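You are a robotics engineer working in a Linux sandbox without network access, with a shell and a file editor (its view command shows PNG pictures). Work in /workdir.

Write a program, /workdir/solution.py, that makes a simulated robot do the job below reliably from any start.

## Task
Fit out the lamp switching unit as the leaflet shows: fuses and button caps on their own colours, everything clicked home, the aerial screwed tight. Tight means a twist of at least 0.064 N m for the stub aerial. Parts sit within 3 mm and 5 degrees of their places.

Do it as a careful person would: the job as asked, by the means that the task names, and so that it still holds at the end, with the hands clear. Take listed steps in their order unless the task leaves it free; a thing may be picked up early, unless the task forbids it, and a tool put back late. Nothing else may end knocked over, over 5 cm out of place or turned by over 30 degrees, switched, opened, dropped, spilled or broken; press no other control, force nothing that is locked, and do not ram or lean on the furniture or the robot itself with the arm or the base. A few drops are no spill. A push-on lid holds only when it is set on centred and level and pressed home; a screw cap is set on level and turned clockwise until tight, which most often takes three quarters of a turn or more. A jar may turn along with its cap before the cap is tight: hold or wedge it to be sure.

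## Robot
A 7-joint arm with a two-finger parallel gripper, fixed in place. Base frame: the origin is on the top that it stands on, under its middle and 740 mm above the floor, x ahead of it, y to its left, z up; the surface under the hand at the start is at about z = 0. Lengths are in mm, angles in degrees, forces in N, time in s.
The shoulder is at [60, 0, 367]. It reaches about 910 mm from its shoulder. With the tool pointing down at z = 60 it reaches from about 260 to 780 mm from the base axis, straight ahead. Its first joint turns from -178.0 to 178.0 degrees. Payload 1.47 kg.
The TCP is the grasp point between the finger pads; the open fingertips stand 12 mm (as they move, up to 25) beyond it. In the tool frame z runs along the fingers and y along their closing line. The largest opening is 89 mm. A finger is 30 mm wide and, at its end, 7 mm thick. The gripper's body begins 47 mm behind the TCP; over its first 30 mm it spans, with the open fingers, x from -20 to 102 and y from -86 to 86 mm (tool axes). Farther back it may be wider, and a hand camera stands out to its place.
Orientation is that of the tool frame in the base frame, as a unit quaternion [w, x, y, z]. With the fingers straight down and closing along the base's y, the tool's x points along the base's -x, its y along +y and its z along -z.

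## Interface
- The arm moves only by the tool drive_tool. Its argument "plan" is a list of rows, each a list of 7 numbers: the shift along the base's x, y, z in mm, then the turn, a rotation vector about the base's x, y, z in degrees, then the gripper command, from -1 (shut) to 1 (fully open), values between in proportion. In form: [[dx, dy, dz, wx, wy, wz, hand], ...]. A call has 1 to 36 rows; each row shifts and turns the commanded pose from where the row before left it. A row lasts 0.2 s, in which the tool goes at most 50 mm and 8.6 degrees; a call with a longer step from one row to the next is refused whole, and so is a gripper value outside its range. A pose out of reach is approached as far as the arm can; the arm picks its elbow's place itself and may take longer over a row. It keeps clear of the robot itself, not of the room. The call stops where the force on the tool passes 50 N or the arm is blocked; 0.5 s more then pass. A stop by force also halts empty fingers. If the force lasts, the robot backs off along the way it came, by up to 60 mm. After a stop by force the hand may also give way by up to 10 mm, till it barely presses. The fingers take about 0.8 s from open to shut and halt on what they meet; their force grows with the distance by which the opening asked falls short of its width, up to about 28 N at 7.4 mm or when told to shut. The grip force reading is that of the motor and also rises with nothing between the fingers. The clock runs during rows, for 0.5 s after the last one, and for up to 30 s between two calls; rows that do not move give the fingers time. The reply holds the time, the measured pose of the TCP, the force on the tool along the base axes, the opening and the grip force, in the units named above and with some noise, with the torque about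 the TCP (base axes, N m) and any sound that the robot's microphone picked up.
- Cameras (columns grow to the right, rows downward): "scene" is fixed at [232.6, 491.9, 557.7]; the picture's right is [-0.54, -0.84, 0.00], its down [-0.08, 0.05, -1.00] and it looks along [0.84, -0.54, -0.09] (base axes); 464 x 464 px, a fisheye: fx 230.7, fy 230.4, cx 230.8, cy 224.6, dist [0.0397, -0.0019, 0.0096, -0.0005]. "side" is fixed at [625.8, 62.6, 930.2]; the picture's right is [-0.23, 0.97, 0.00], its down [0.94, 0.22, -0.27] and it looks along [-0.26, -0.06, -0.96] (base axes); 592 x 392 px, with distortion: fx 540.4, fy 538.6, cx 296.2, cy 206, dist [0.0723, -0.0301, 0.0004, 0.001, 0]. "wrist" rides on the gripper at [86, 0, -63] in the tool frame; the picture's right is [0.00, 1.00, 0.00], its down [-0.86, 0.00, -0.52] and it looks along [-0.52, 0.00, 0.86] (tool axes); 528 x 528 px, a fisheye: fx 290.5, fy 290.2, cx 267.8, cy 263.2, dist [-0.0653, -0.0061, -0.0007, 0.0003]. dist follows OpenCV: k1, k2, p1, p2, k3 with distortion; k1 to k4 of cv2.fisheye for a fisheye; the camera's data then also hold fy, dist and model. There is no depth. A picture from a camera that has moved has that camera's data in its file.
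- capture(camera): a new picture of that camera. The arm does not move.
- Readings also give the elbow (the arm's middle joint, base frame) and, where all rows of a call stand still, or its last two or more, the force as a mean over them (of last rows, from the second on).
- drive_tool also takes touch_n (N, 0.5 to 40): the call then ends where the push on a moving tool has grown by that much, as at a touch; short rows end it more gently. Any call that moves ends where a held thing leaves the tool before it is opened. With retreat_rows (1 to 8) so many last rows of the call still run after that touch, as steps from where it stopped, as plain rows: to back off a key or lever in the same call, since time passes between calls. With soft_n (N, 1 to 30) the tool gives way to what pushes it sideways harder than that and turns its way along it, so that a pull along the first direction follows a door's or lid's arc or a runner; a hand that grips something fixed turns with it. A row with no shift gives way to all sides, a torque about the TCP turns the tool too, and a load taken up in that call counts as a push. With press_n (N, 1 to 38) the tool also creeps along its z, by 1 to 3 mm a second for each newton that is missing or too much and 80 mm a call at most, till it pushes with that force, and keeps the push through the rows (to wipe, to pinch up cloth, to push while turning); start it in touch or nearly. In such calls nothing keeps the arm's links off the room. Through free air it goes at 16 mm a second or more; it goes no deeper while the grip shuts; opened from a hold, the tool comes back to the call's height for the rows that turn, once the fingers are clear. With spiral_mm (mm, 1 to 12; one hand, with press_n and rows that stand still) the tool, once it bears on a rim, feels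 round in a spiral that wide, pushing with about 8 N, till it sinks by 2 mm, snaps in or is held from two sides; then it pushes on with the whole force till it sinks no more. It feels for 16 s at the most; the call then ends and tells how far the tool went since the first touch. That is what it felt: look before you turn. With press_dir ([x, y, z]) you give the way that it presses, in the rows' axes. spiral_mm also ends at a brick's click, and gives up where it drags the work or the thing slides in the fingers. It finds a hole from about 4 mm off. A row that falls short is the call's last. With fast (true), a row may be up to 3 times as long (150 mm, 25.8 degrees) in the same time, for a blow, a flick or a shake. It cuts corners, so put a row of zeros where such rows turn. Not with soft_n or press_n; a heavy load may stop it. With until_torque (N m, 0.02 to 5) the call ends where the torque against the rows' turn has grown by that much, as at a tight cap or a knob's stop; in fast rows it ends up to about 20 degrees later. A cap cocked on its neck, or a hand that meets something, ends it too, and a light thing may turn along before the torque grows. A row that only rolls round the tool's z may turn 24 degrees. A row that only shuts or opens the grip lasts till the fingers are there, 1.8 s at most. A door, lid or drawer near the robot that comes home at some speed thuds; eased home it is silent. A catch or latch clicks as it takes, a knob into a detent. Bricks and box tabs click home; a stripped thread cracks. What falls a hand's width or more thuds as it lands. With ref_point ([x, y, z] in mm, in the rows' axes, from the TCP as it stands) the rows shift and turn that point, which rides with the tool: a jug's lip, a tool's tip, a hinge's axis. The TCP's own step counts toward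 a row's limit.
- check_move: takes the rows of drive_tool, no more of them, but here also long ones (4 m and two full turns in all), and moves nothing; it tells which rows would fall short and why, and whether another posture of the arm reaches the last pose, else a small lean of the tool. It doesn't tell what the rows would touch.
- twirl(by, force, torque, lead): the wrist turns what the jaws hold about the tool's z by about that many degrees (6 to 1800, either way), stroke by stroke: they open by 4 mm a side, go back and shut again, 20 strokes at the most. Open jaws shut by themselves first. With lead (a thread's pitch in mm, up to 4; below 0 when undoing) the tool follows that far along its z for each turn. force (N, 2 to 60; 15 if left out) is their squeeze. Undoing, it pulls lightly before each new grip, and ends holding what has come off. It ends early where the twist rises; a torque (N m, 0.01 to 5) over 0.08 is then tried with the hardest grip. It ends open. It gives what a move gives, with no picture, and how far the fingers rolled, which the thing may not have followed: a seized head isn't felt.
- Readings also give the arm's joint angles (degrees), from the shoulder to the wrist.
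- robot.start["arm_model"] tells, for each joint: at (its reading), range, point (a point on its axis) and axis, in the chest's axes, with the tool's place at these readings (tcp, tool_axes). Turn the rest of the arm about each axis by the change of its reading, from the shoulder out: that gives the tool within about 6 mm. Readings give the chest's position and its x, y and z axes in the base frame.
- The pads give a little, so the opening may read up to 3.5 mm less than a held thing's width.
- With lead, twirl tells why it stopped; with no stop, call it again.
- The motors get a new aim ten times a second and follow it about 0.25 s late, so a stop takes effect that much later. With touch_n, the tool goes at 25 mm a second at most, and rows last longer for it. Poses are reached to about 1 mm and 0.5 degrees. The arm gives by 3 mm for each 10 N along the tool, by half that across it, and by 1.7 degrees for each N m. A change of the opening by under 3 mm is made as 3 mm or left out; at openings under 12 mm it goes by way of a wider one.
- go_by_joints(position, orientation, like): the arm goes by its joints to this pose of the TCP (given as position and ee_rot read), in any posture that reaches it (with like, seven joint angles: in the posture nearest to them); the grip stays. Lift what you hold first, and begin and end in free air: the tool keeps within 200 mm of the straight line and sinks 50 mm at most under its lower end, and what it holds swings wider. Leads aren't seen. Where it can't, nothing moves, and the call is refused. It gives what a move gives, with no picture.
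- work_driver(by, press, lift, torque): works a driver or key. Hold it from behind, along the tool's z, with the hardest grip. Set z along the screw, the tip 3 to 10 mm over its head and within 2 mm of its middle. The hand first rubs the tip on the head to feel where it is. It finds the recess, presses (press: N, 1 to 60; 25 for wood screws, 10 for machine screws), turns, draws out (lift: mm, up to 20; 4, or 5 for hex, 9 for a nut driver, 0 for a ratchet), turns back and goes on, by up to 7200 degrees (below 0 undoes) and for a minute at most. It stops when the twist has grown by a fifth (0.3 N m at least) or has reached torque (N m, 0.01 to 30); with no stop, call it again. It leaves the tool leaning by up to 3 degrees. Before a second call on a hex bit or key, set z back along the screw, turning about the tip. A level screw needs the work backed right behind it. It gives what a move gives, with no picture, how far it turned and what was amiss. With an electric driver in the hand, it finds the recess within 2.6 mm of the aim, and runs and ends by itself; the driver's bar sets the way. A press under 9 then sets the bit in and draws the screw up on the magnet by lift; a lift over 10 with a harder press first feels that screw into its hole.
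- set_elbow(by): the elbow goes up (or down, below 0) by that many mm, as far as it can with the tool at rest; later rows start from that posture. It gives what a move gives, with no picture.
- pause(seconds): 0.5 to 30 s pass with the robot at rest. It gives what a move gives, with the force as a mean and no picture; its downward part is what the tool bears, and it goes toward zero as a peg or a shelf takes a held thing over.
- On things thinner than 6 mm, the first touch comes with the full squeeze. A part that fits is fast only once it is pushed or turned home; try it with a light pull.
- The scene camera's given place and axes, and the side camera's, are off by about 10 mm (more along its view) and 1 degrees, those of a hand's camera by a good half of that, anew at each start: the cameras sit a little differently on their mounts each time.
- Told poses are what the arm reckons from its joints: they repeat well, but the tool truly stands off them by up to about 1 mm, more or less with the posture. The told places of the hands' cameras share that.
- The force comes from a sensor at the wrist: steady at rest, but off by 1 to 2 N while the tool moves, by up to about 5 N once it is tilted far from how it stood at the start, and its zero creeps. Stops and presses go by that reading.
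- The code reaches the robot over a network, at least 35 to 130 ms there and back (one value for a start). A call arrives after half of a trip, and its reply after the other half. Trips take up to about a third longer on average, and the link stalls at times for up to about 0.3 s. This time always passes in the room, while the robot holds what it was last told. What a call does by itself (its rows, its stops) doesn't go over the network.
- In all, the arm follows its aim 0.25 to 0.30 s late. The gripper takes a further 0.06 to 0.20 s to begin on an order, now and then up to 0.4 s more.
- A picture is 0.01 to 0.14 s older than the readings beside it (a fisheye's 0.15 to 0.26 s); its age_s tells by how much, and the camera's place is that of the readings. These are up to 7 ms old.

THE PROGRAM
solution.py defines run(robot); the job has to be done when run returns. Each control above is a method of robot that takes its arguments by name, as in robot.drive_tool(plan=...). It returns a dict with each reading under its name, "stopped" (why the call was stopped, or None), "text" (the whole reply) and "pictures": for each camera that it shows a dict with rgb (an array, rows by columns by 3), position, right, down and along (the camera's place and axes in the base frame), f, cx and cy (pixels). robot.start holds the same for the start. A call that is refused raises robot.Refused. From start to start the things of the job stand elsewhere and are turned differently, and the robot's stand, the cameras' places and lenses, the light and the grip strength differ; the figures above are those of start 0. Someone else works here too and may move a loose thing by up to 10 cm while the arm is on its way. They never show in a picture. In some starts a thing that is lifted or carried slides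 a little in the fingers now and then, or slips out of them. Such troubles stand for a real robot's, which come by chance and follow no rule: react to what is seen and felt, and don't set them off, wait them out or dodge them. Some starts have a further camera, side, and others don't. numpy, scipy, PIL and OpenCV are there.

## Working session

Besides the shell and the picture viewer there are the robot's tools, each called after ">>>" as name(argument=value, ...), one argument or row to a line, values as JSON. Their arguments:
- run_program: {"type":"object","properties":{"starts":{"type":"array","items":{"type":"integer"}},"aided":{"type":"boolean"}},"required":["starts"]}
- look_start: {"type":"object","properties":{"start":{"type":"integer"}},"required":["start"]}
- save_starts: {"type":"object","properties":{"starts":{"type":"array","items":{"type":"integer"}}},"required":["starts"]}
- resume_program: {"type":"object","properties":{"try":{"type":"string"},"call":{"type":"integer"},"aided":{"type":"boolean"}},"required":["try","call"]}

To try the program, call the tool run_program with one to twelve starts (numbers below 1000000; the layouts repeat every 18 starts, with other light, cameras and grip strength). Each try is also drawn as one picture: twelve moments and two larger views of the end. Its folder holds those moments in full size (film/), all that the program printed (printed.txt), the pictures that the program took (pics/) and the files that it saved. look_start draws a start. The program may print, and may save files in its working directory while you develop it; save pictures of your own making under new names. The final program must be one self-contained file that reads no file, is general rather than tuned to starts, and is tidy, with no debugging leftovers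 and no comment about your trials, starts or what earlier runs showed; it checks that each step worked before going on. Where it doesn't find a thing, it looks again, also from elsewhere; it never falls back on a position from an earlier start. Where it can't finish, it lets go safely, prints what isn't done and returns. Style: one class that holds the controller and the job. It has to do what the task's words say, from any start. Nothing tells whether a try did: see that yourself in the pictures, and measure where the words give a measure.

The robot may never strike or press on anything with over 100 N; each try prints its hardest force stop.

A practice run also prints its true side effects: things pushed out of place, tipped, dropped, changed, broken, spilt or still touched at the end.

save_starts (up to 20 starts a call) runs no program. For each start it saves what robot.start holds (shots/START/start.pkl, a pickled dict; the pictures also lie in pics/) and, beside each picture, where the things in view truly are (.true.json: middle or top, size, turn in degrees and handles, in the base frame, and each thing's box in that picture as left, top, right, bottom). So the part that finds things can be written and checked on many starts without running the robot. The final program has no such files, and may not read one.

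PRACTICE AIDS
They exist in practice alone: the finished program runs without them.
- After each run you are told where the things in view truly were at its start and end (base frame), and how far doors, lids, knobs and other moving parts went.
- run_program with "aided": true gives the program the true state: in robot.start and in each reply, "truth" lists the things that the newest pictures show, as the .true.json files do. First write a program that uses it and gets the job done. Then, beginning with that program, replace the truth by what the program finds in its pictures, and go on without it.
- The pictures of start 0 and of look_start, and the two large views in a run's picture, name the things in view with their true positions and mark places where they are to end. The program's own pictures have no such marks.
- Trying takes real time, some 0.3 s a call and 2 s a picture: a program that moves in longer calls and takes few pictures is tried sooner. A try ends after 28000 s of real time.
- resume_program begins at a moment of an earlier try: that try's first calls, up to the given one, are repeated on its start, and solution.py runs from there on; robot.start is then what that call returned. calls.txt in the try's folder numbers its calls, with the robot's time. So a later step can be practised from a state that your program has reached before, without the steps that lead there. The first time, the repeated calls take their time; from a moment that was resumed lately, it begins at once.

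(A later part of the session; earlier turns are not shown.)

```bash
cd /workdir && wc -l src/*.py && ls runs | tail -5
```

```text
   194 src/a_geom.py
   139 src/b_models.py
   182 src/c_edges.py
   285 src/d_find.py
   163 src/dev_arm.py
    39 src/dev_gather.py
   109 src/dev_tail.py
   161 src/e_grips.py
   828 src/f_job.py
  2100 total
025_start15
025_start16
025_start17
026_start0
027_start0
```

```bash
cd /workdir && cat src/f_job.py
```

```text
# ---------------------------------------------------------------- the robot at work

class Fitter:
    """Drives the arm, keeps track of the bench and fits the parts in the leaflet's order.

    A step that doesn't work out raises RuntimeError; the part is then begun afresh.
    """

    SEEDS = np.array([(-swivel, 25, swivel, 120, roll, bend, 0) for swivel, roll, bend in (
        (0, 0, 45), (0, 0, -45), (0, 90, 60), (0, -90, 60), (0, 160, 60), (0, -160, 60),
        (0, 80, -50), (0, -80, -50), (25, 0, 45), (-25, 0, 45), (50, 0, 45), (-50, 0, 45))], float)
    CELLS = np.dstack(np.meshgrid(np.arange(-600, 1001, 10.0), np.arange(-1000, 1001, 10.0),
                                  indexing='ij') + (np.zeros((161, 201)),))

    def __init__(self, robot):
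        self.robot = robot
        model = robot.start['arm_model']
        chest = pose(np.array(robot.start['chest axes']).T, robot.start['chest position'])
        self.rest = np.array(model['at'])
        self.limits = np.array(model['range'], float).T
        self.pivots = carry(chest, model['point'])
        self.axes = unit_length(np.array(model['axis']) @ chest[:3, :3].T)
        self.tool_at_rest = chest @ pose(Rotation.from_matrix(
            np.array(model['tool_axes']).T).as_matrix(), model['tcp'])

        self.mount, self.balance = np.eye(4), None
        self.unit = self.leaflet = self.held = None
        self.loose, self.seats, self.hints, self.printed = [], [], [], ()
        self.bench, self.bare, self.known, self.seen, self.searched = np.zeros(
            (5,) + self.CELLS.shape[:2], bool)
        self.to_clutter = self.to_wall = np.full(self.bare.shape, 1e3)
        self.floor = 270
        self.opening = robot.start['finger_gap']
        self.snaps = self.sweeps = 0
        self.zero = np.zeros(3)
        self.heed(robot.start)
        self.lens_place = inverse(self.tool) @ camera_pose(robot.start['pictures']['wrist'])

    # ------------------------------------------------------------ commands and readings

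    def heed(self, reply):
        w, x, y, z = reply['ee_rot']
        self.tool = pose(Rotation.from_quat([x, y, z, w]).as_matrix(), reply['position'])
        self.joints = np.array(reply['joint angles'])
        self.gap = reply['finger_gap']
        self.force = np.array(reply['wrist_force'])
        self.snaps += any(line.startswith('heard') and ('snap' in line or 'click' in line)
                          for line in reply['text'].splitlines())
        if self.held and self.gap < self.held.width - 4:
            self.held = None
            self.hints += [self.tool[:3, 3] * [1, 1, 0]]
            raise RuntimeError('it slipped out of the fingers')
        return reply

    def nudge(self, shift, turn=(0, 0, 0), step=40, rests=2, **guard):
        """Shift and turn the tool, in rows of a given length; tells why it stopped short."""
        rows = int(np.clip(np.ceil(max(length(shift) / step, length(turn) / 8)), 1, 36 - rests))
        hand = [float(np.clip(2 * self.opening / 89 - 1, -1, 1))]
        plan = [(np.append(shift, turn) / rows).tolist() + hand] * rows + [[0] * 6 + hand] * rests
        return self.heed(self.robot.drive_tool(plan=plan, **guard))['stopped']

    def move(self, target, **manner):
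        return self.nudge((target - self.tool)[:3, 3], turn_between(self.tool, target), **manner)

    def creep(self, target):
        """Go to a pose through space that ought to be free, ready to stop at a touch."""
        if self.move(target, touch_n=8) or length((target - self.tool)[:3, 3]) > 3:
            raise RuntimeError('the hand was held up on its way')

    def settle(self, target):
        for _ in range(3):
            shift, turn = (target - self.tool)[:3, 3], turn_between(self.tool, target)
            if abs(shift).max() < 0.2 and abs(turn).max() < 0.3:
                break
            self.nudge(0.8 * shift, 0.8 * turn)

    def set_hand(self, opening):
        if abs(opening - self.opening) > 1:
            self.opening = opening
            self.nudge(0 * Z, rests=2)

    def rise(self):
        """Lift the hand, and what it holds, clear of all that lies on the bench."""
        short = self.floor + 8 - carry(self.tool, self.outline_of_hand())[:, 2].min()
        if short > 3:
            ways = [short * Z, short * Z - self.tool[:3, 2] * short]
            self.nudge(max(ways, key=lambda way: min(
                15, self.room(carry(shifted(self.tool, way), self.outline_of_hand())).min())))

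    # ------------------------------------------------------------ the arm's kinematics

    def chain(self, joints):
        """Tool poses, joint axes and joint places for rows of joint angles."""
        frame = np.tile(np.eye(4), (len(joints), 1, 1))
        step, axes, places = frame.copy(), [], []
        for axis, pivot, angles in zip(self.axes, self.pivots, np.radians(joints - self.rest).T):
            cross = np.cross(np.eye(3), axis)
            step[:, :3, :3] = (np.eye(3) + np.sin(angles)[:, None, None] * cross
                               + (1 - np.cos(angles))[:, None, None] * (cross @ cross))
            step[:, :3, 3] = pivot - step[:, :3, :3] @ pivot
            frame = frame @ step
            axes.append(frame[:, :3, :3] @ axis)
            places.append(frame[:, :3, :3] @ pivot + frame[:, :3, 3])
        return frame @ self.tool_at_rest, np.stack(axes, 1), np.stack(places, 1)

    def solve(self, targets, seeds, rounds):
        """Joint angles for tool poses, the elbow kept as in the seeds, and which ones will do."""
        joints = np.array(seeds, float)
        for remaining in range(rounds, -1, -1):
            tools, axes, places = self.chain(joints)
            turns = Rotation.from_matrix(targets[:, :3, :3] @ tools[:, :3, :3].swapaxes(1, 2))
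            errors = np.c_[(targets - tools)[:, :3, 3] / 200, turns.as_rotvec()]
            if remaining == 0:
                break
            slopes = np.concatenate(
                [np.cross(axes, tools[:, None, :3, 3] - places) / 200, axes], 2)
            hold = np.diag([0, 0, 0.02 if remaining > 4 else 0.001, 0, 0, 0, 0])
            pull = np.radians(seeds - joints) @ hold * (remaining > 4)
            steps = np.degrees(np.linalg.solve(
                slopes @ slopes.swapaxes(1, 2) + hold + np.eye(7) * 1e-3,
                slopes @ errors[..., None] + pull[..., None])[..., 0])
            joints += steps / np.maximum(1, abs(steps).max(1) / 25)[:, None]
            joints[:, 4::2] = (joints[:, 4::2] + 180) % 360 - 180
            joints[:, 3] = np.maximum(joints[:, 3], 33)
        inside = ((joints > self.limits[0] + 5) & (joints < self.limits[1] - 5)).all(1)
        return joints, inside & (length(errors) < 0.004) & (self.arm_room(joints) > 8)

    def strain(self, joints):
        """How awkward postures are: twisted, near a joint's limit or with the wrist straight."""
        slack = np.minimum(joints - self.limits[0], self.limits[1] - joints)
        return (abs(joints[:, 2]) / 40 + abs(joints[:, 4]) / 150 + (55 - joints[:, 3]).clip(0) / 12
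                + (np.maximum(0, 22 - slack) / 14).sum(1) + np.maximum(0, 1 - abs(joints[:, 5]) / 15))

    def reachable(self, ways):
        """Those of the ways that the arm can follow, each with its best first posture."""
        firsts, lasts = (np.repeat([way.path[end] for way in ways], len(self.SEEDS), 0)
                         for end in (0, -1))
        seeds = np.tile(self.SEEDS, (len(ways), 1))
        seeds[:, 0] += bearing((firsts[:, :3, 3] - 200 * firsts[:, :3, 2] - self.pivots[0]).T)
        starts, good = self.solve(firsts, seeds, 28)
        ends, also = self.solve(lasts, starts, 10)
        costs = ((self.strain(starts) + self.strain(ends)) / 2 + abs(ends - starts).max(1) / 60
                 + abs(starts - self.joints).max(1) / 200)
        costs[~(good & also) | (abs(ends - starts).max(1) > 45)] = np.inf
        for way, cost, postures in zip(ways, costs.reshape(len(ways), -1),
                                       starts.reshape(len(ways), -1, 7)):
            way.posture, way.total = postures[cost.argmin()], way.cost + cost.min()
        return sorted((way for way in ways if way.total < np.inf), key=lambda way: way.total)

    # ------------------------------------------------------------ keeping clear

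    def cell_of(self, points):
        index = np.round((points[..., :2] - self.CELLS[0, 0, :2]) / 10).astype(int)
        return tuple(np.moveaxis(index.clip(0, np.array(self.bare.shape) - 1), -1, 0))

    def room(self, points):
        """Distance of points from the tall things: stand, leaflet, wall and other gear."""
        cell, heights = self.cell_of(points), points[..., 2]
        room = np.minimum(distance(STAND, points), self.to_wall[cell] - 50 * (heights > 130))
        room = np.minimum(room, np.maximum(self.to_clutter[cell], heights - 115))
        if self.leaflet:
            room = np.minimum(room, distance(LEAFLET, carry(inverse(self.leaflet.frame), points)))
        return room

    def arm_room(self, joints):
        """Least clearance of the arm's links from the room, and of the hand from the arm."""
        tools, axes, places = self.chain(joints)
        elbow, wrist, flange = places[:, 3], places[:, 4], places[:, 6]
        shoulder, head = places[:, 1], flange - 97 * axes[:, 6]
        upper = [shoulder + share * (places[:, 2] - shoulder) for share in (0.3, 0.65, 1)]
        fore = [wrist - back * axes[:, 4] for back in (300, 220, 140, 70)]
        balls = np.stack([elbow] + fore + [wrist, head, (head + flange) / 2, flange], 1)
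        radii = np.array([70, 55, 50, 50, 60, 72, 52, 48, 46])
        room = (np.minimum(self.room(balls), balls[..., 2] - 25) - radii).min(1)
        hand = carry(tools, hand_points(40)[1][::5])
        for ball, radius in [(b, 65) for b in upper] + [(b, 50) for b in fore[:3]]:
            room = np.minimum(room, length(hand - ball[:, None]).min(1) - radius)
        return room

    def outline_of_hand(self):
        fingers, body = hand_points(round(self.gap))
        held = [carry(self.held.hold, self.held.form.corners)] if self.held else []
        return np.vstack([fingers[::12], body[::3], fingertip_corners(round(self.gap))] + held)

    def leeway(self, way, things):
        """The least room to spare round the hand along a way."""
        room = np.inf
        for gap in way.gaps:
            for points, margin in zip(hand_points(round(gap)), (0.6, 5)):
                points = carry(np.array(way.path), points).reshape(-1, 3)
                room = min(room, (self.room(points[::2]).min() - 3) / 6,
                           points[:, 2].min() - 6 if margin > 1 else np.inf)
                low = points[points[:, 2] < 85]
                for thing in things:
                    local, corners = carry(inverse(thing.frame), low), thing.form.corners
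                    near = ((local > corners.min(0) - 9) & (local < corners.max(0) + 9)).all(1)
                    if near.any():
                        room = min(room, distance(thing.form, local[near]).min() - margin)
                    if room < 0:
                        return room
        return room

    def feasible(self, ways, things):
        """Those of the ways that are clear of the things and within reach, the best first."""
        def clear():
            for way in sorted(ways, key=lambda way: way.cost):
                room = self.leeway(way, things)
                if room >= 0:
                    way.cost += max(0, 2 - room)
                    yield way

        candidates = clear()
        while batch := list(itertools.islice(candidates, 14)):
            yield from self.reachable(batch)

    def leg_is_clear(self, start, end):
        """Whether a straight move in joint angles keeps its distance, or gains it in time."""
        joints = np.linspace(start, end, int(abs(end - start).max() / 3) + 3)
        points = carry(self.chain(joints)[0], self.outline_of_hand())
        room = np.minimum(self.room(points), points[..., 2] - self.floor + 10).min(1)
        room = np.minimum(room, self.arm_room(joints))
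        travelled = np.linspace(0, abs(end - start).max(), len(joints))
        wanted = np.minimum(room[0] + 0.3 * travelled, room[-1] + 0.3 * travelled[::-1]) - 3
        return (room >= np.minimum(wanted, 20)).all()

    def routes(self, goal):
        """Lists of postures that lead to the goal by clear straight moves in joint angles."""
        def raised(joints, by):
            return joints - by * np.array([0, 1, 0, 0.4, 0, -0.6, 0])

        random = np.random.default_rng(0)
        detours = [(), (6,), (14,), (6, 6), (14, 14), (25, 25), (40, 40)]
        for attempt, lifts in enumerate(detours + list(random.uniform(5, 45, (80, 2)))):
            start = self.joints
            bases = [(start + goal) / 2] if len(lifts) == 1 else [start, goal]
            scatter = np.array([12, 8, 0, 15, 15, 20, 0]) * (attempt >= len(detours))
            vias = [np.clip(raised(base, by) + random.normal(size=7) * scatter,
                            self.limits[0] + 8, self.limits[1] - 8) for base, by in zip(bases, lifts)]
            stops = [start] + vias + [goal]
            if vias and (self.arm_room(np.array(vias)).min() < 20 or any(
                    self.room(carry(tool, self.outline_of_hand())).min() < 20
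                    or carry(tool, self.outline_of_hand())[:, 2].min() < self.floor + 10
                    for tool in self.chain(np.array(vias))[0])):
                continue
            if all(self.leg_is_clear(a, b) for a, b in zip(stops, stops[1:])):
                yield [hop for a, b in zip(stops, stops[1:]) for hop in self.hops(a, b)]

    def hops(self, start, end):
        """Split a move by joints until the tool stays near the straight line of each piece."""
        places = self.chain(np.linspace(start, end, 13))[0][:, :3, 3]
        sag = min(places[0, 2], places[-1, 2]) - places[:, 2].min()
        if sag < 30 and length(places - np.linspace(places[0], places[-1], 13)).max() < 140:
            return [end]
        return self.hops(start, (start + end) / 2) + self.hops((start + end) / 2, end)

    def is_near(self, way):
        return (length((way.path[0] - self.tool)[:3, 3]) < 35
                and abs(way.posture - self.joints).max() < 25)

    def travel(self, way):
        """Bring the tool to the first pose of a way; tells whether there was a route."""
        if self.is_near(way):
            self.creep(way.path[0])
            return True
        self.rise()
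        for route in itertools.islice(self.routes(way.posture), 8):
            frames = list(self.chain(np.array(route))[0][:-1]) + [way.path[0]]
            try:
                for joints, frame in zip(route, frames):
                    x, y, z, w = Rotation.from_matrix(frame[:3, :3]).as_quat().tolist()
                    if self.heed(self.robot.go_by_joints(
                            position=frame[:3, 3].tolist(), orientation=[w, x, y, z],
                            like=joints.tolist()))['stopped']:
< truncated lines 276-502 >
...e:
            likely = (self.bench & (self.room(self.CELLS + 5 * Z) > 0)) * np.exp(
                -0.5 * (length(self.CELLS - self.unit.frame[:3, 3]) / 350) ** 2)
            likely *= length(self.CELLS - self.pivots[0]) < 960
            if (likely * ~self.searched).sum() < 0.02 * likely.sum():
                self.searched[:] = False
                self.sweeps += 1
            density = cv2.blur(likely * ~self.searched, (21, 21)) * ~self.searched * (likely > 0)
            place = self.CELLS.reshape(-1, 3)[density.argmax()]
            self.searched |= length(self.CELLS - place) < 80
        view = self.look_at(place, 290, 110 * self.sweeps)
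        if view:
            on_unit = self.off_unit(place) < 150 and self.sees_unit([view])
            self.take_stock([view], (lambda place: True) if on_unit else None)

    def find(self, seat):
        """A loose part for a seat, made sure of from close by."""
        def suited(parts):
            return [part for part in parts if (part.kind, part.colour) == (seat.kind, seat.colour)]

        def doubts(part):
            return sum(length(middle_of(part) - place) < 20 for place in seat.doubted)

        self.rise()
        self.set_hand(60)
        for _ in range(20):
            likely = [part for part in suited(self.loose) if doubts(part) < 3]
            if not likely:
                self.search()
                continue
            guess = max(likely, key=lambda part: part.match - 0.3 * doubts(part))
            place, turn = middle_of(guess), 70 * doubts(guess)
            self.loose = self.things_but(guess)[1:]
            view = self.look_at(place, 175, turn)
            found = suited(self.take_stock([view], lambda at: length(at - place) < 130 and (
                self.off_unit(at) > 0 or length(at - place) < 30))) if view else []
            seat.doubted.append(place)
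            for part in found:
                if length(middle_of(part) - place) < 30 and min(part.match, part.support) > 0.3:
                    return self.size_up(part, turn)
            if not found and doubts(guess) == 1:
                self.hints.append(place)
        seat.doubted.clear()
        raise RuntimeError('it is not to be found')

    def size_up(self, part, turn):
        """Take a second view of a part that is propped on something, and of its prop."""
        if self.props_of(part):
            view = self.look_at(middle_of(part), 150, turn + 110)
            views = part.views + [view] * bool(view)
            for prop in self.props_of(part):
                if prop is not self.unit:
                    self.polish(prop, views)
            self.polish(part, views)
        return part

    # ------------------------------------------------------------ picking up and putting down

    def direct_grips(self, part, seat, most=6):
        """Clear grips on a part after which it has a clear way into its seat, the best first."""
        grips, things = [], self.things_but(part)
        for way in itertools.islice(self.feasible(fitting_grips(part), things), most):
            onward = next(self.feasible(seatings(way.held, self.home_of(seat)), things), None)
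            if onward:
                way.held.chances = 3
                way.total += onward.total
                grips.append(way)
        return sorted(grips, key=lambda way: way.total)

    def fetch(self, seat):
        """Pick up a part for a seat; in a grip that only moves it, if it lies badly."""
        part = self.find(seat)
        things = self.things_but(part)
        way = self.begin(itertools.chain(
            self.direct_grips(part, seat)[:3], self.feasible(carrying_grips(part), things)))
        before, view = part.frame, self.photograph()
        self.polish(part, part.views * bool(self.props_of(part)) + [view])
        if part.support < 0.25 or agreement([view], part) < 0.15:
            raise RuntimeError('it is not where it was')
        way.path = [part.frame @ inverse(before) @ tool for tool in way.path]
        if self.leeway(way, things) < -0.5:
            raise RuntimeError('it lies too near something else')
        self.pick(part, way)
        seat.doubted.clear()

    def pick(self, part, way):
        """Close the fingers on a part; where they go close to the bench, they feel for it first."""
        above, tool = way.path[-2:]
        self.creep(way.path[0])
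        self.creep(above)
        self.settle(above)
        height, error = lowest(tool, self.gap) - underside(part), 0.0
        feeling = height < 3.2 and not self.props_of(part)[:1] == [self.unit]
        if self.nudge(-(4 + (height + 2.5) * feeling) * Z, step=0.6, touch_n=4):
            error = lowest(self.tool, self.gap) - underside(part)
            if error > 2.2:
                raise RuntimeError('the fingers met something')
        self.settle(shifted(tool, error * Z))
        self.set_hand(0)
        held = way.held
        if not -3 < self.gap - held.width < 1.5:
            self.set_hand(way.gaps[0])
            raise RuntimeError('the fingers did not close on it')
        held.hold = settled(inverse(self.tool) @ shifted(part.frame, error * Z), held.axis, part)
        self.held, self.loose = held, self.things_but(part)[1:]
        self.nudge(12 * Z, step=6)

    def spots(self):
        """Roomy places on the bench that are in easy reach."""
        free = self.bare & (self.off_unit(self.CELLS) > 0) & (self.room(self.CELLS + 5 * Z) > 30)
        for thing in self.loose:
            free &= distance(thing.form, carry(inverse(thing.frame), self.CELLS)) > 5
        room = 10 * cv2.distanceTransform(free.astype(np.uint8), cv2.DIST_L2, 5)
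        merit = (np.minimum(room, 80) + np.minimum(self.room(self.CELLS + 100 * Z), 200) / 5
                 - abs(length(self.CELLS - 60 * X) - 400) / 6
                 - length(self.CELLS - self.unit.frame[:3, 3]) / 12)
        for _ in range(4):
            spot = self.CELLS.reshape(-1, 3)[np.where(room > 25, merit, -np.inf).argmax()]
            room[length(self.CELLS - spot) < 90] = 0
            yield spot

    def ways_down(self, seat):
        """Ways to put down what is held; first those after which it is best fitted."""
        ways = []
        for spot in self.spots():
            for way in self.feasible(layings(self.held, spot), self.things_but(None)):
                way.total += min([grip.total for grip in self.direct_grips(way.part, seat, 2)] + [30])
                ways.append(way)
            if any(way.total < 9.5 for way in ways):
                break
        return sorted(ways, key=lambda way: way.total)

    def put_down(self, seat):
        way = self.begin(self.ways_down(seat))
        spot = middle_of(way.part) * [1, 1, 0]
        view = self.photograph()
        if min(surround([view], spot, radius) for radius in (8, 20, 32)) < 0.8:
            self.bare &= length(self.CELLS - spot) > 30
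            raise RuntimeError('the place to put it down is taken')
        self.creep(way.path[-2])
        self.nudge(-12.5 * Z, step=1, touch_n=4)
        self.nudge(0.3 * max(0, self.force[2] - 1) * Z)
        self.let_go(way)
        way.part.match = 1.0
        self.loose.append(way.part)

    def let_go(self, way):
        self.held = None
        self.set_hand(way.gaps[1])
        self.move(way.path[0], step=20)

    # ------------------------------------------------------------ fitting

    def bear_down(self, limit):
        """Push straight down in short steps, up to a load; yields the load after each step.

        The hand gives way where it is guided sideways. A leaning hand also bends sideways under
        the load, which is made up for.
        """
        self.zero, before, along = self.force, 0.0, self.tool[:3, 2]
        for _ in range(40):
            felt = self.force - self.zero
            side, load = felt * [1, 1, 0], felt[2]
            if load > limit:
                return
            give = unit_length(side) * max(0, length(side) - 0.15 * max(load, 2))
            bend = along * [1, 1, 0] * along[2] * (load - before)
            self.nudge(0.15 * (give - bend) - np.clip((limit - load) / 3, 0.5, 1) * Z)
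            before = load
            yield (self.force - self.zero)[2]

    def ease_off(self):
        """Give way until the hand bears on nothing."""
        for _ in range(8):
            felt = self.force - self.zero + 0.3 * Z
            if length(felt) < 1:
                break
            self.nudge(felt * [0.12, 0.12, 0.24])

    def slipped(self, view):
        """Whether the held part shows elsewhere in the fingers than where it was picked up."""
        part = view.load.pop()
        before = part.frame
        support = refine([view], part, [self.unit], [0.5, 3, 0.01, 0.01, 0.01, 0.01], (8, 4, 2, 2),
                         view.camera[:3, :3])
        return support < 0.3 or length((part.frame - before)[:3, 3]) > 2

    def line_up(self, way, seat):
        """Take a view, and true a way to the unit as it shows there and in the way's last view."""
        planned, view = self.unit.frame, self.photograph()
        way.views = getattr(way, 'views', []) + [view]
        if not self.sees_unit(way.views[-2:], seat.place):
            raise RuntimeError('the unit is not where it was')
        way.path = [self.unit.frame @ inverse(planned) @ tool for tool in way.path]
        return view

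    def install(self, seat):
        """Carry the held part to its seat and push it in as far as the grip allows."""
        self.held.chances -= 1
        way = self.begin(self.feasible(seatings(self.held, self.home_of(seat)),
                                       self.things_but(None)))
        self.line_up(way, seat)
        self.creep(shifted(way.path[2], 6 * Z))
        if self.slipped(self.line_up(way, seat)):
            self.held.chances = 0
            raise RuntimeError('it has shifted in the fingers')
        self.insert(seat, way)
        self.let_go(way)
        self.gauge(seat)

    def insert(self, seat, way):
        """Feel for the socket round the place where it was seen, and push the part down it."""
        fit, mouth = FITS[seat.kind], way.path[2]
        deepest = fit.mouth - fit.home - way.short + (1.5 if way.short < 1 else 0.5)
        across = mouth[:3, 1]
        for ahead, aside in ((0, 0), (1.6, 0), (-1.6, 0), (0, 1.4), (0, -1.4), (3.2, 0), (-3.2, 0)):
            gate = shifted(mouth, 2 * Z + ahead * np.cross(across, Z) + aside * across)
            self.creep(gate)
            self.settle(gate)
            snaps, peak, astray = self.snaps, 0.0, False
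            for load in self.bear_down(fit.push):
                depth, peak = (mouth - self.tool)[2, 3], max(peak, load)
                seat.fast = self.snaps > snaps and load > 13
                astray = self.snaps == snaps and (
                    depth < 1.5 and load > 7 or depth > fit.firm and peak < 3)
                if astray or seat.fast or depth > deepest:
                    break
            self.ease_off()
            if not astray:
                seat.rise = max(0.0, fit.mouth - fit.home - depth)
                self.dress_unit()
                return
            self.nudge((gate - self.tool)[2, 3] * Z, step=2)
        raise RuntimeError('it does not go into its socket')

    def come_down_on(self, seat, height, turns, gap):
        """Bring the upright hand over a part in its socket, its tips to end at a height on it."""
        home = self.home_of(seat)
        ways = downward_ways(carry(home, height * Z), bearing(home[:3, 0]) + np.array(turns), gap,
                             self.floor + 15 - home[2, 3] - height)
        way = self.begin(self.feasible(ways, [self.unit_without(seat)] + self.loose))
        self.gauge(seat, self.line_up(way, seat))
        return way

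    def press(self, seat):
        """Press a part that stands in its socket home with the shut fingertips."""
        turns = (90, 270) if seat.kind == 'fuse' else (0, 90, 180, 270)
        way = self.come_down_on(seat, seat.form.corners[:, 2].max(), turns, 0)
        gate = shifted(way.path[-1], (seat.rise + 3) * Z)
        self.creep(gate)
        self.settle(gate)
        for _ in self.bear_down(24):
            if (way.path[-1] - self.tool)[2, 3] > 3:
                break
        seat.fast = abs(way.path[-1] - self.tool)[2, 3] < 1.5
        self.move(way.path[0], step=10)
        self.gauge(seat)

    def screw(self, seat):
        """Take the standing aerial from above and turn it until it is tight."""
        way = self.come_down_on(seat, 12 + seat.rise, range(0, 360, 30), 26)
        self.creep(way.path[-1])
        self.settle(way.path[-1])
        for _ in range(6):
            reply = self.heed(self.robot.twirl(by=1600, force=40, torque=0.085, lead=0.75))
            seat.fast = 'torque' in (reply['stopped'] or '') and reply['fingers rolled'] < 10
            if seat.fast:
                break
        self.opening = self.gap
        self.set_hand(way.gaps[0])
        self.nudge((way.path[0] - self.tool)[2, 3] * Z, step=20)
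        self.gauge(seat)

    # ------------------------------------------------------------ the job

    def advance(self, seat):
        """Take the next step toward filling a seat."""
        if self.held:
            (self.install if self.held.chances else self.put_down)(seat)
        elif seat.rise is None:
            self.fetch(seat)
        else:
            (self.screw if seat.kind == 'aerial' else self.press)(seat)

    def fill(self, seat):
        """Work on a seat until its part is fast in it, or too much has gone wrong."""
        troubled = False
        for _ in range(24):
            if is_filled(seat):
                return
            try:
                if troubled:
                    self.follow_unit()
                self.advance(seat)
                troubled = False
            except (RuntimeError, ValueError, self.robot.Refused) as trouble:
                print(f'{seat.colour} {seat.kind}: {trouble}')
                troubled = True
        self.empty_hand(seat)

    def empty_hand(self, seat):
        """Put down whatever is still held: at a good spot, or else gently where the hand is."""
        with suppress(RuntimeError, self.robot.Refused):
            if self.held:
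                self.put_down(seat)
        if self.held:
            self.held, width = None, self.held.width
            self.nudge(-self.tool[2, 3] * Z, step=4, touch_n=4)
            self.set_hand(width + 10)

    def work(self):
        try:
            self.study(self.survey())
        except (RuntimeError, self.robot.Refused) as trouble:
            print(f'Not done: nothing is fitted, as {trouble}')
            return
        for seat in self.seats * 2:
            self.fill(seat)
        self.floor += 70
        self.rise()
        for seat in self.seats:
            if not is_filled(seat):
                print(f'Not done: the {seat.colour} {seat.kind} is not fitted')


def run(robot):
    Fitter(robot).work()
```

```bash
cd /workdir && sed -n 270,505p src/f_job.py
```

```text
            try:
                for joints, frame in zip(route, frames):
                    x, y, z, w = Rotation.from_matrix(frame[:3, :3]).as_quat().tolist()
                    if self.heed(self.robot.go_by_joints(
                            position=frame[:3, 3].tolist(), orientation=[w, x, y, z],
                            like=joints.tolist()))['stopped']:
                        raise RuntimeError('the arm was stopped on its way')
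                return True
            except self.robot.Refused:
                continue
        return False

    def begin(self, ways):
        """Go, with the hand set for it, to the start of the first way that the arm can get to."""
        for way in itertools.islice(ways, 5):
            if not self.held:
                self.rise()
                self.set_hand(way.gaps[0])
            if self.travel(way):
                return way
        raise RuntimeError('the arm has no clear way to it')

    # ------------------------------------------------------------ looking

    def photograph(self):
        picture = self.robot.capture(camera='wrist')['pictures']['wrist']
        view = make_view(picture, self.tool, self.gap, self.mount)
        view.load = self.in_hand()
        if self.balance is not None:
            read_colours(view, self.balance)
            forget(view, [self.leaflet] + view.load)
        return view

    def look_at(self, place, reach, turn=0):
        """A view of a place, if there is one to be had; turn asks for it from another side."""
        ways = []
        for swing, tilt, far in itertools.product(
                range(-180, 180, 30), (20, 0, 35, 50, 65, -20), (1, 1.3, 1.7, 2.2)):
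            tool = pose(facing(bearing(place) + turn + swing, tilt))
            camera = tool @ self.lens_place
            tool[:3, 3] = place - camera[:3, 2] * reach * far - camera[:3, 3]
            sight = place - camera[:3, 2] * np.linspace(25, reach * far, 12)[:, None]
            if (self.room(sight).min() > 3
                    and carry(tool, self.outline_of_hand())[:, 2].min() > self.floor + 8):
                ways.append(Record(path=[tool], gaps=[self.gap],
                                   cost=abs(swing) / 50 + abs(tilt - 15) / 30 + 4 * (far - 1)))
        if any(map(self.travel, itertools.islice(self.feasible(ways, []), 4))):
            return self.photograph()
        return None

    def in_hand(self):
        return [Record(form=self.held.form, frame=self.tool @ self.held.hold)] if self.held else []

    def survey(self):
        """Look over the bench from above until the unit and the leaflet are found."""
        views = [make_view(self.robot.start['pictures']['wrist'], self.tool, self.gap, self.mount)]
        self.nudge(max(0, 320 - self.tool[2, 3]) * Z)
        side = 1 if self.joints[6] > 0 else -1
        for azimuths in ((-75, -40, -5, 30, 65), (100, 135, -110, -145), (-57, -22, 12, 47)):
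            for azimuth in azimuths:
                tool = pose(facing(azimuth + side * 155, 0), 400 * toward(azimuth) + 320 * Z)
                if any(map(self.travel, self.feasible([Record(path=[tool], gaps=[89], cost=0)], []))):
                    views.append(self.photograph())
            balance = colour_balance([view.raw for view in views])
            for view in views:
                read_colours(view, balance)
                forget(view, [])
            (match, unit), (votes, leaflet) = find_unit(views, unit_shape()), find_leaflet(views)
            if match > 0.25 and votes > 25:
                self.unit = Record(form=unit_shape(), frame=unit)
                self.leaflet = Record(form=LEAFLET, frame=leaflet)
                self.balance, self.floor = balance, 130
                return views
        raise RuntimeError('the unit or its leaflet is not to be seen')

    def study(self, views):
        """Read the unit's colours, true the camera on it and note what lies about."""
        for view in views:
            explain(view, [self.leaflet, self.unit])
        self.chart(views)
        for _ in range(3):
            place = self.unit.frame[:3, 3] + BOARD * Z
            close = [view for turn in (150, 75, 0, -90) if (view := self.look_at(place, 270, turn))]
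            if min(agreement([view], self.unit) for view in close) > 0.1:
                break
            self.follow_unit()
            views = [view for view in views if not pixels_of(view, place)[1]]
        else:
            raise RuntimeError('the unit does not show well')

        def votes(*printed):
            return likeness(close, unit_shape(*printed), self.unit.frame[None])[0][0]

        pads = max(itertools.permutations(FUSE_COLOURS), key=votes)
        discs = max(itertools.permutations(CAP_COLOURS), key=lambda order: votes(pads, order))
        self.printed = pads, discs
        self.seats = seats_of(pads, discs)
        self.dress_unit()
        self.mount = calibrate(close + views_of(views, place), self.unit, self.mount,
                               (12, 8, 5, 3, 2, 2))
        for view in views + close:
            view.camera = view.told @ self.mount
            forget(view, [])
        refit_leaflet(views + close, self.leaflet)
        for view in views + close:
            explain(view, [self.leaflet])
        self.bare, self.known, self.seen = np.zeros((3,) + self.bare.shape, bool)
        self.take_stock(views + close)

    # ------------------------------------------------------------ keeping track of the unit

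    def unit_without(self, left_out):
        """The unit with the parts that stand in its seats, but for one."""
        fitted = tuple((seat.kind, seat.colour, seat.place[:2] + (seat.place[2] + round(seat.rise),))
                       for seat in self.seats if seat.rise is not None and seat is not left_out)
        return Record(form=unit_shape(*self.printed, fitted), frame=self.unit.frame)

    def dress_unit(self):
        self.unit.form = self.unit_without(None).form
        self.floor = max(52, self.unit.form.corners[:, 2].max() + 10)

    def home_of(self, seat):
        return self.unit.frame @ pose(place=seat.place)

    def off_unit(self, places):
        return (abs(carry(inverse(self.unit.frame), places)[..., :2]) - [124, 82]).max(-1)

    def sees_unit(self, views, about=BOARD * Z):
        """Whether views show the unit where it was; its frame is then trued about a point."""
        trial = Record(form=self.unit.form, frame=self.unit.frame)
        support = refine(views, trial, [], [3, 3, 0.7, 0.15, 0.15, 1], (6, 3, 2, 2))
        if support < 0.45 or agreement(views[-1:], trial) < 0.2:
            return False
        self.unit.frame = (pose(spin(Z, bearing(trial.frame[:3, 0])), carry(trial.frame, about))
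                           @ pose(place=np.negative(about)))
        return True

    def follow_unit(self):
        """Look at the unit afresh, as it may have been moved."""
        for turn, reach in ((0, 290), (70, 360), (-70, 360), (150, 420)):
            view = self.look_at(self.unit.frame[:3, 3], reach, turn)
            if view and self.sees_unit([view]):
                return
            match, frame = find_unit([view], self.unit.form) if view else (0, None)
            if match > 0.2:
                self.unit.frame = frame
                if self.sees_unit([view]):
                    return
        raise RuntimeError('the unit is not to be seen')

    def gauge(self, seat, view=None):
        """See how far a part stands above its home, and that it is there at all."""
        view = view or self.line_up(Record(path=[]), seat)
        seat.rise = standing_height(view, seat, self.home_of(seat), self.unit_without(seat))
        self.dress_unit()
        if seat.rise is None:
            seat.fast = False
            self.hints.append(self.home_of(seat)[:3, 3])
            raise RuntimeError('it is not in its socket')

    # ------------------------------------------------------------ keeping track of the bench

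    def chart(self, views):
        """Map the free bench top, the other gear on it and where it ends at the wall."""
        def away_from(mask):
            return 10 * cv2.distanceTransform(np.uint8(~mask), cv2.DIST_L2, 5).clip(0, 100) - 5

        def broad(mask, cells):
            return cv2.morphologyEx(mask.astype(np.uint8), cv2.MORPH_OPEN, np.ones((cells, cells)))

        for view in views:
            where, shown = pixels_of(view, self.CELLS)
            ranges = length(self.CELLS - view.camera[:3, 3])
            shown &= ranges < 900
            self.bare |= shown & (view.floor[where] > 0.4)
            self.known |= shown & (view.ground[where] > 0.3)
            self.seen |= shown
            self.searched |= shown & (ranges < 400)
        self.known |= self.off_unit(self.CELLS) < 20
        _, labels, stats, _ = cv2.connectedComponentsWithStats(broad(self.bare, 3))
        top = np.isin(labels, 1 + np.flatnonzero(stats[1:, 4] > 0.1 * stats[1:, 4].max()))
        hull = cv2.convexHull(cv2.findNonZero(top.astype(np.uint8)))
        self.bench = cv2.fillConvexPoly(np.zeros(top.shape, np.uint8), hull, 1) > 0
        along, behind, _ = np.moveaxis(carry(inverse(self.leaflet.frame), self.CELLS), -1, 0)
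        self.to_wall = away_from((~self.bench & (behind > 0) & self.seen)
                                 | (behind > 150 + 0.3 * abs(along)))
        self.to_clutter = away_from(broad(self.bench & self.seen & ~self.known, 7) > 0)

    def take_stock(self, views, wanted=None):
        """Note the loose parts that some views show: off the unit, or at the wanted places."""
        racks = [thing for thing in self.loose if thing.kind == 'rack']
        for view in views:
            explain(view, [self.unit] + racks)
        kinds = sorted({(seat.kind, seat.colour) for seat in self.seats if seat.rise is None})
        found = find_parts(views, kinds + [('rack', 'rack')] * (not racks),
                           lambda place: [0] if self.off_unit(place) > 0 else [BOARD, 16],
                           wanted or (lambda place: self.off_unit(place) > 0))
        for part in found:
            if part.kind != 'rack':
                self.loose = [other for other in self.loose if other.kind == 'rack'
                              or length(middle_of(other) - middle_of(part)) > 16] + [part]
            elif not racks:
                racks.append(part)
                self.loose.append(part)
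        for part in found:
            self.polish(part, part.views[:2])
        self.chart(views)
        return found

    def props_of(self, part):
        """The things other than the bench top that a part may be resting on."""
        corners = carry(part.frame, part.form.corners) * [1, 1, 0] + Z
        return [thing for thing in self.things_but(part)
                if (thing is self.unit or thing.kind == 'rack') and part.kind != 'rack'
                and distance(thing.form, carry(inverse(thing.frame), corners)).min() < 1]

    def things_but(self, part):
        return [self.unit] + [thing for thing in self.loose if thing is not part]

    def polish(self, part, views):
        """Fit a loose part's frame to its edges; with two views a propped one may also tilt."""
        near = [thing for thing in self.things_but(part)
                if length(middle_of(thing) - middle_of(part)) < 200]
        free = len(views) > 1 and self.props_of(part)
        part.views = views
        part.support = refine(views, part, near, [3, 3, 3, 12, 12, 8] if free
                              else [3, 3, 0.01, 0.01, 0.01, 8], (4, 3, 2, 2))

    def search(self):
        """Look where a part was lost, or else where the camera hasn't yet been close."""
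        if self.hints:
            place = self.hints.pop()
        else:
            likely = (self.bench & (self.room(self.CELLS + 5 * Z) > 0)) * np.exp(
                -0.5 * (length(self.CELLS - self.unit.frame[:3, 3]) / 350) ** 2)
            likely *= length(self.CELLS - self.pivots[0]) < 960
```

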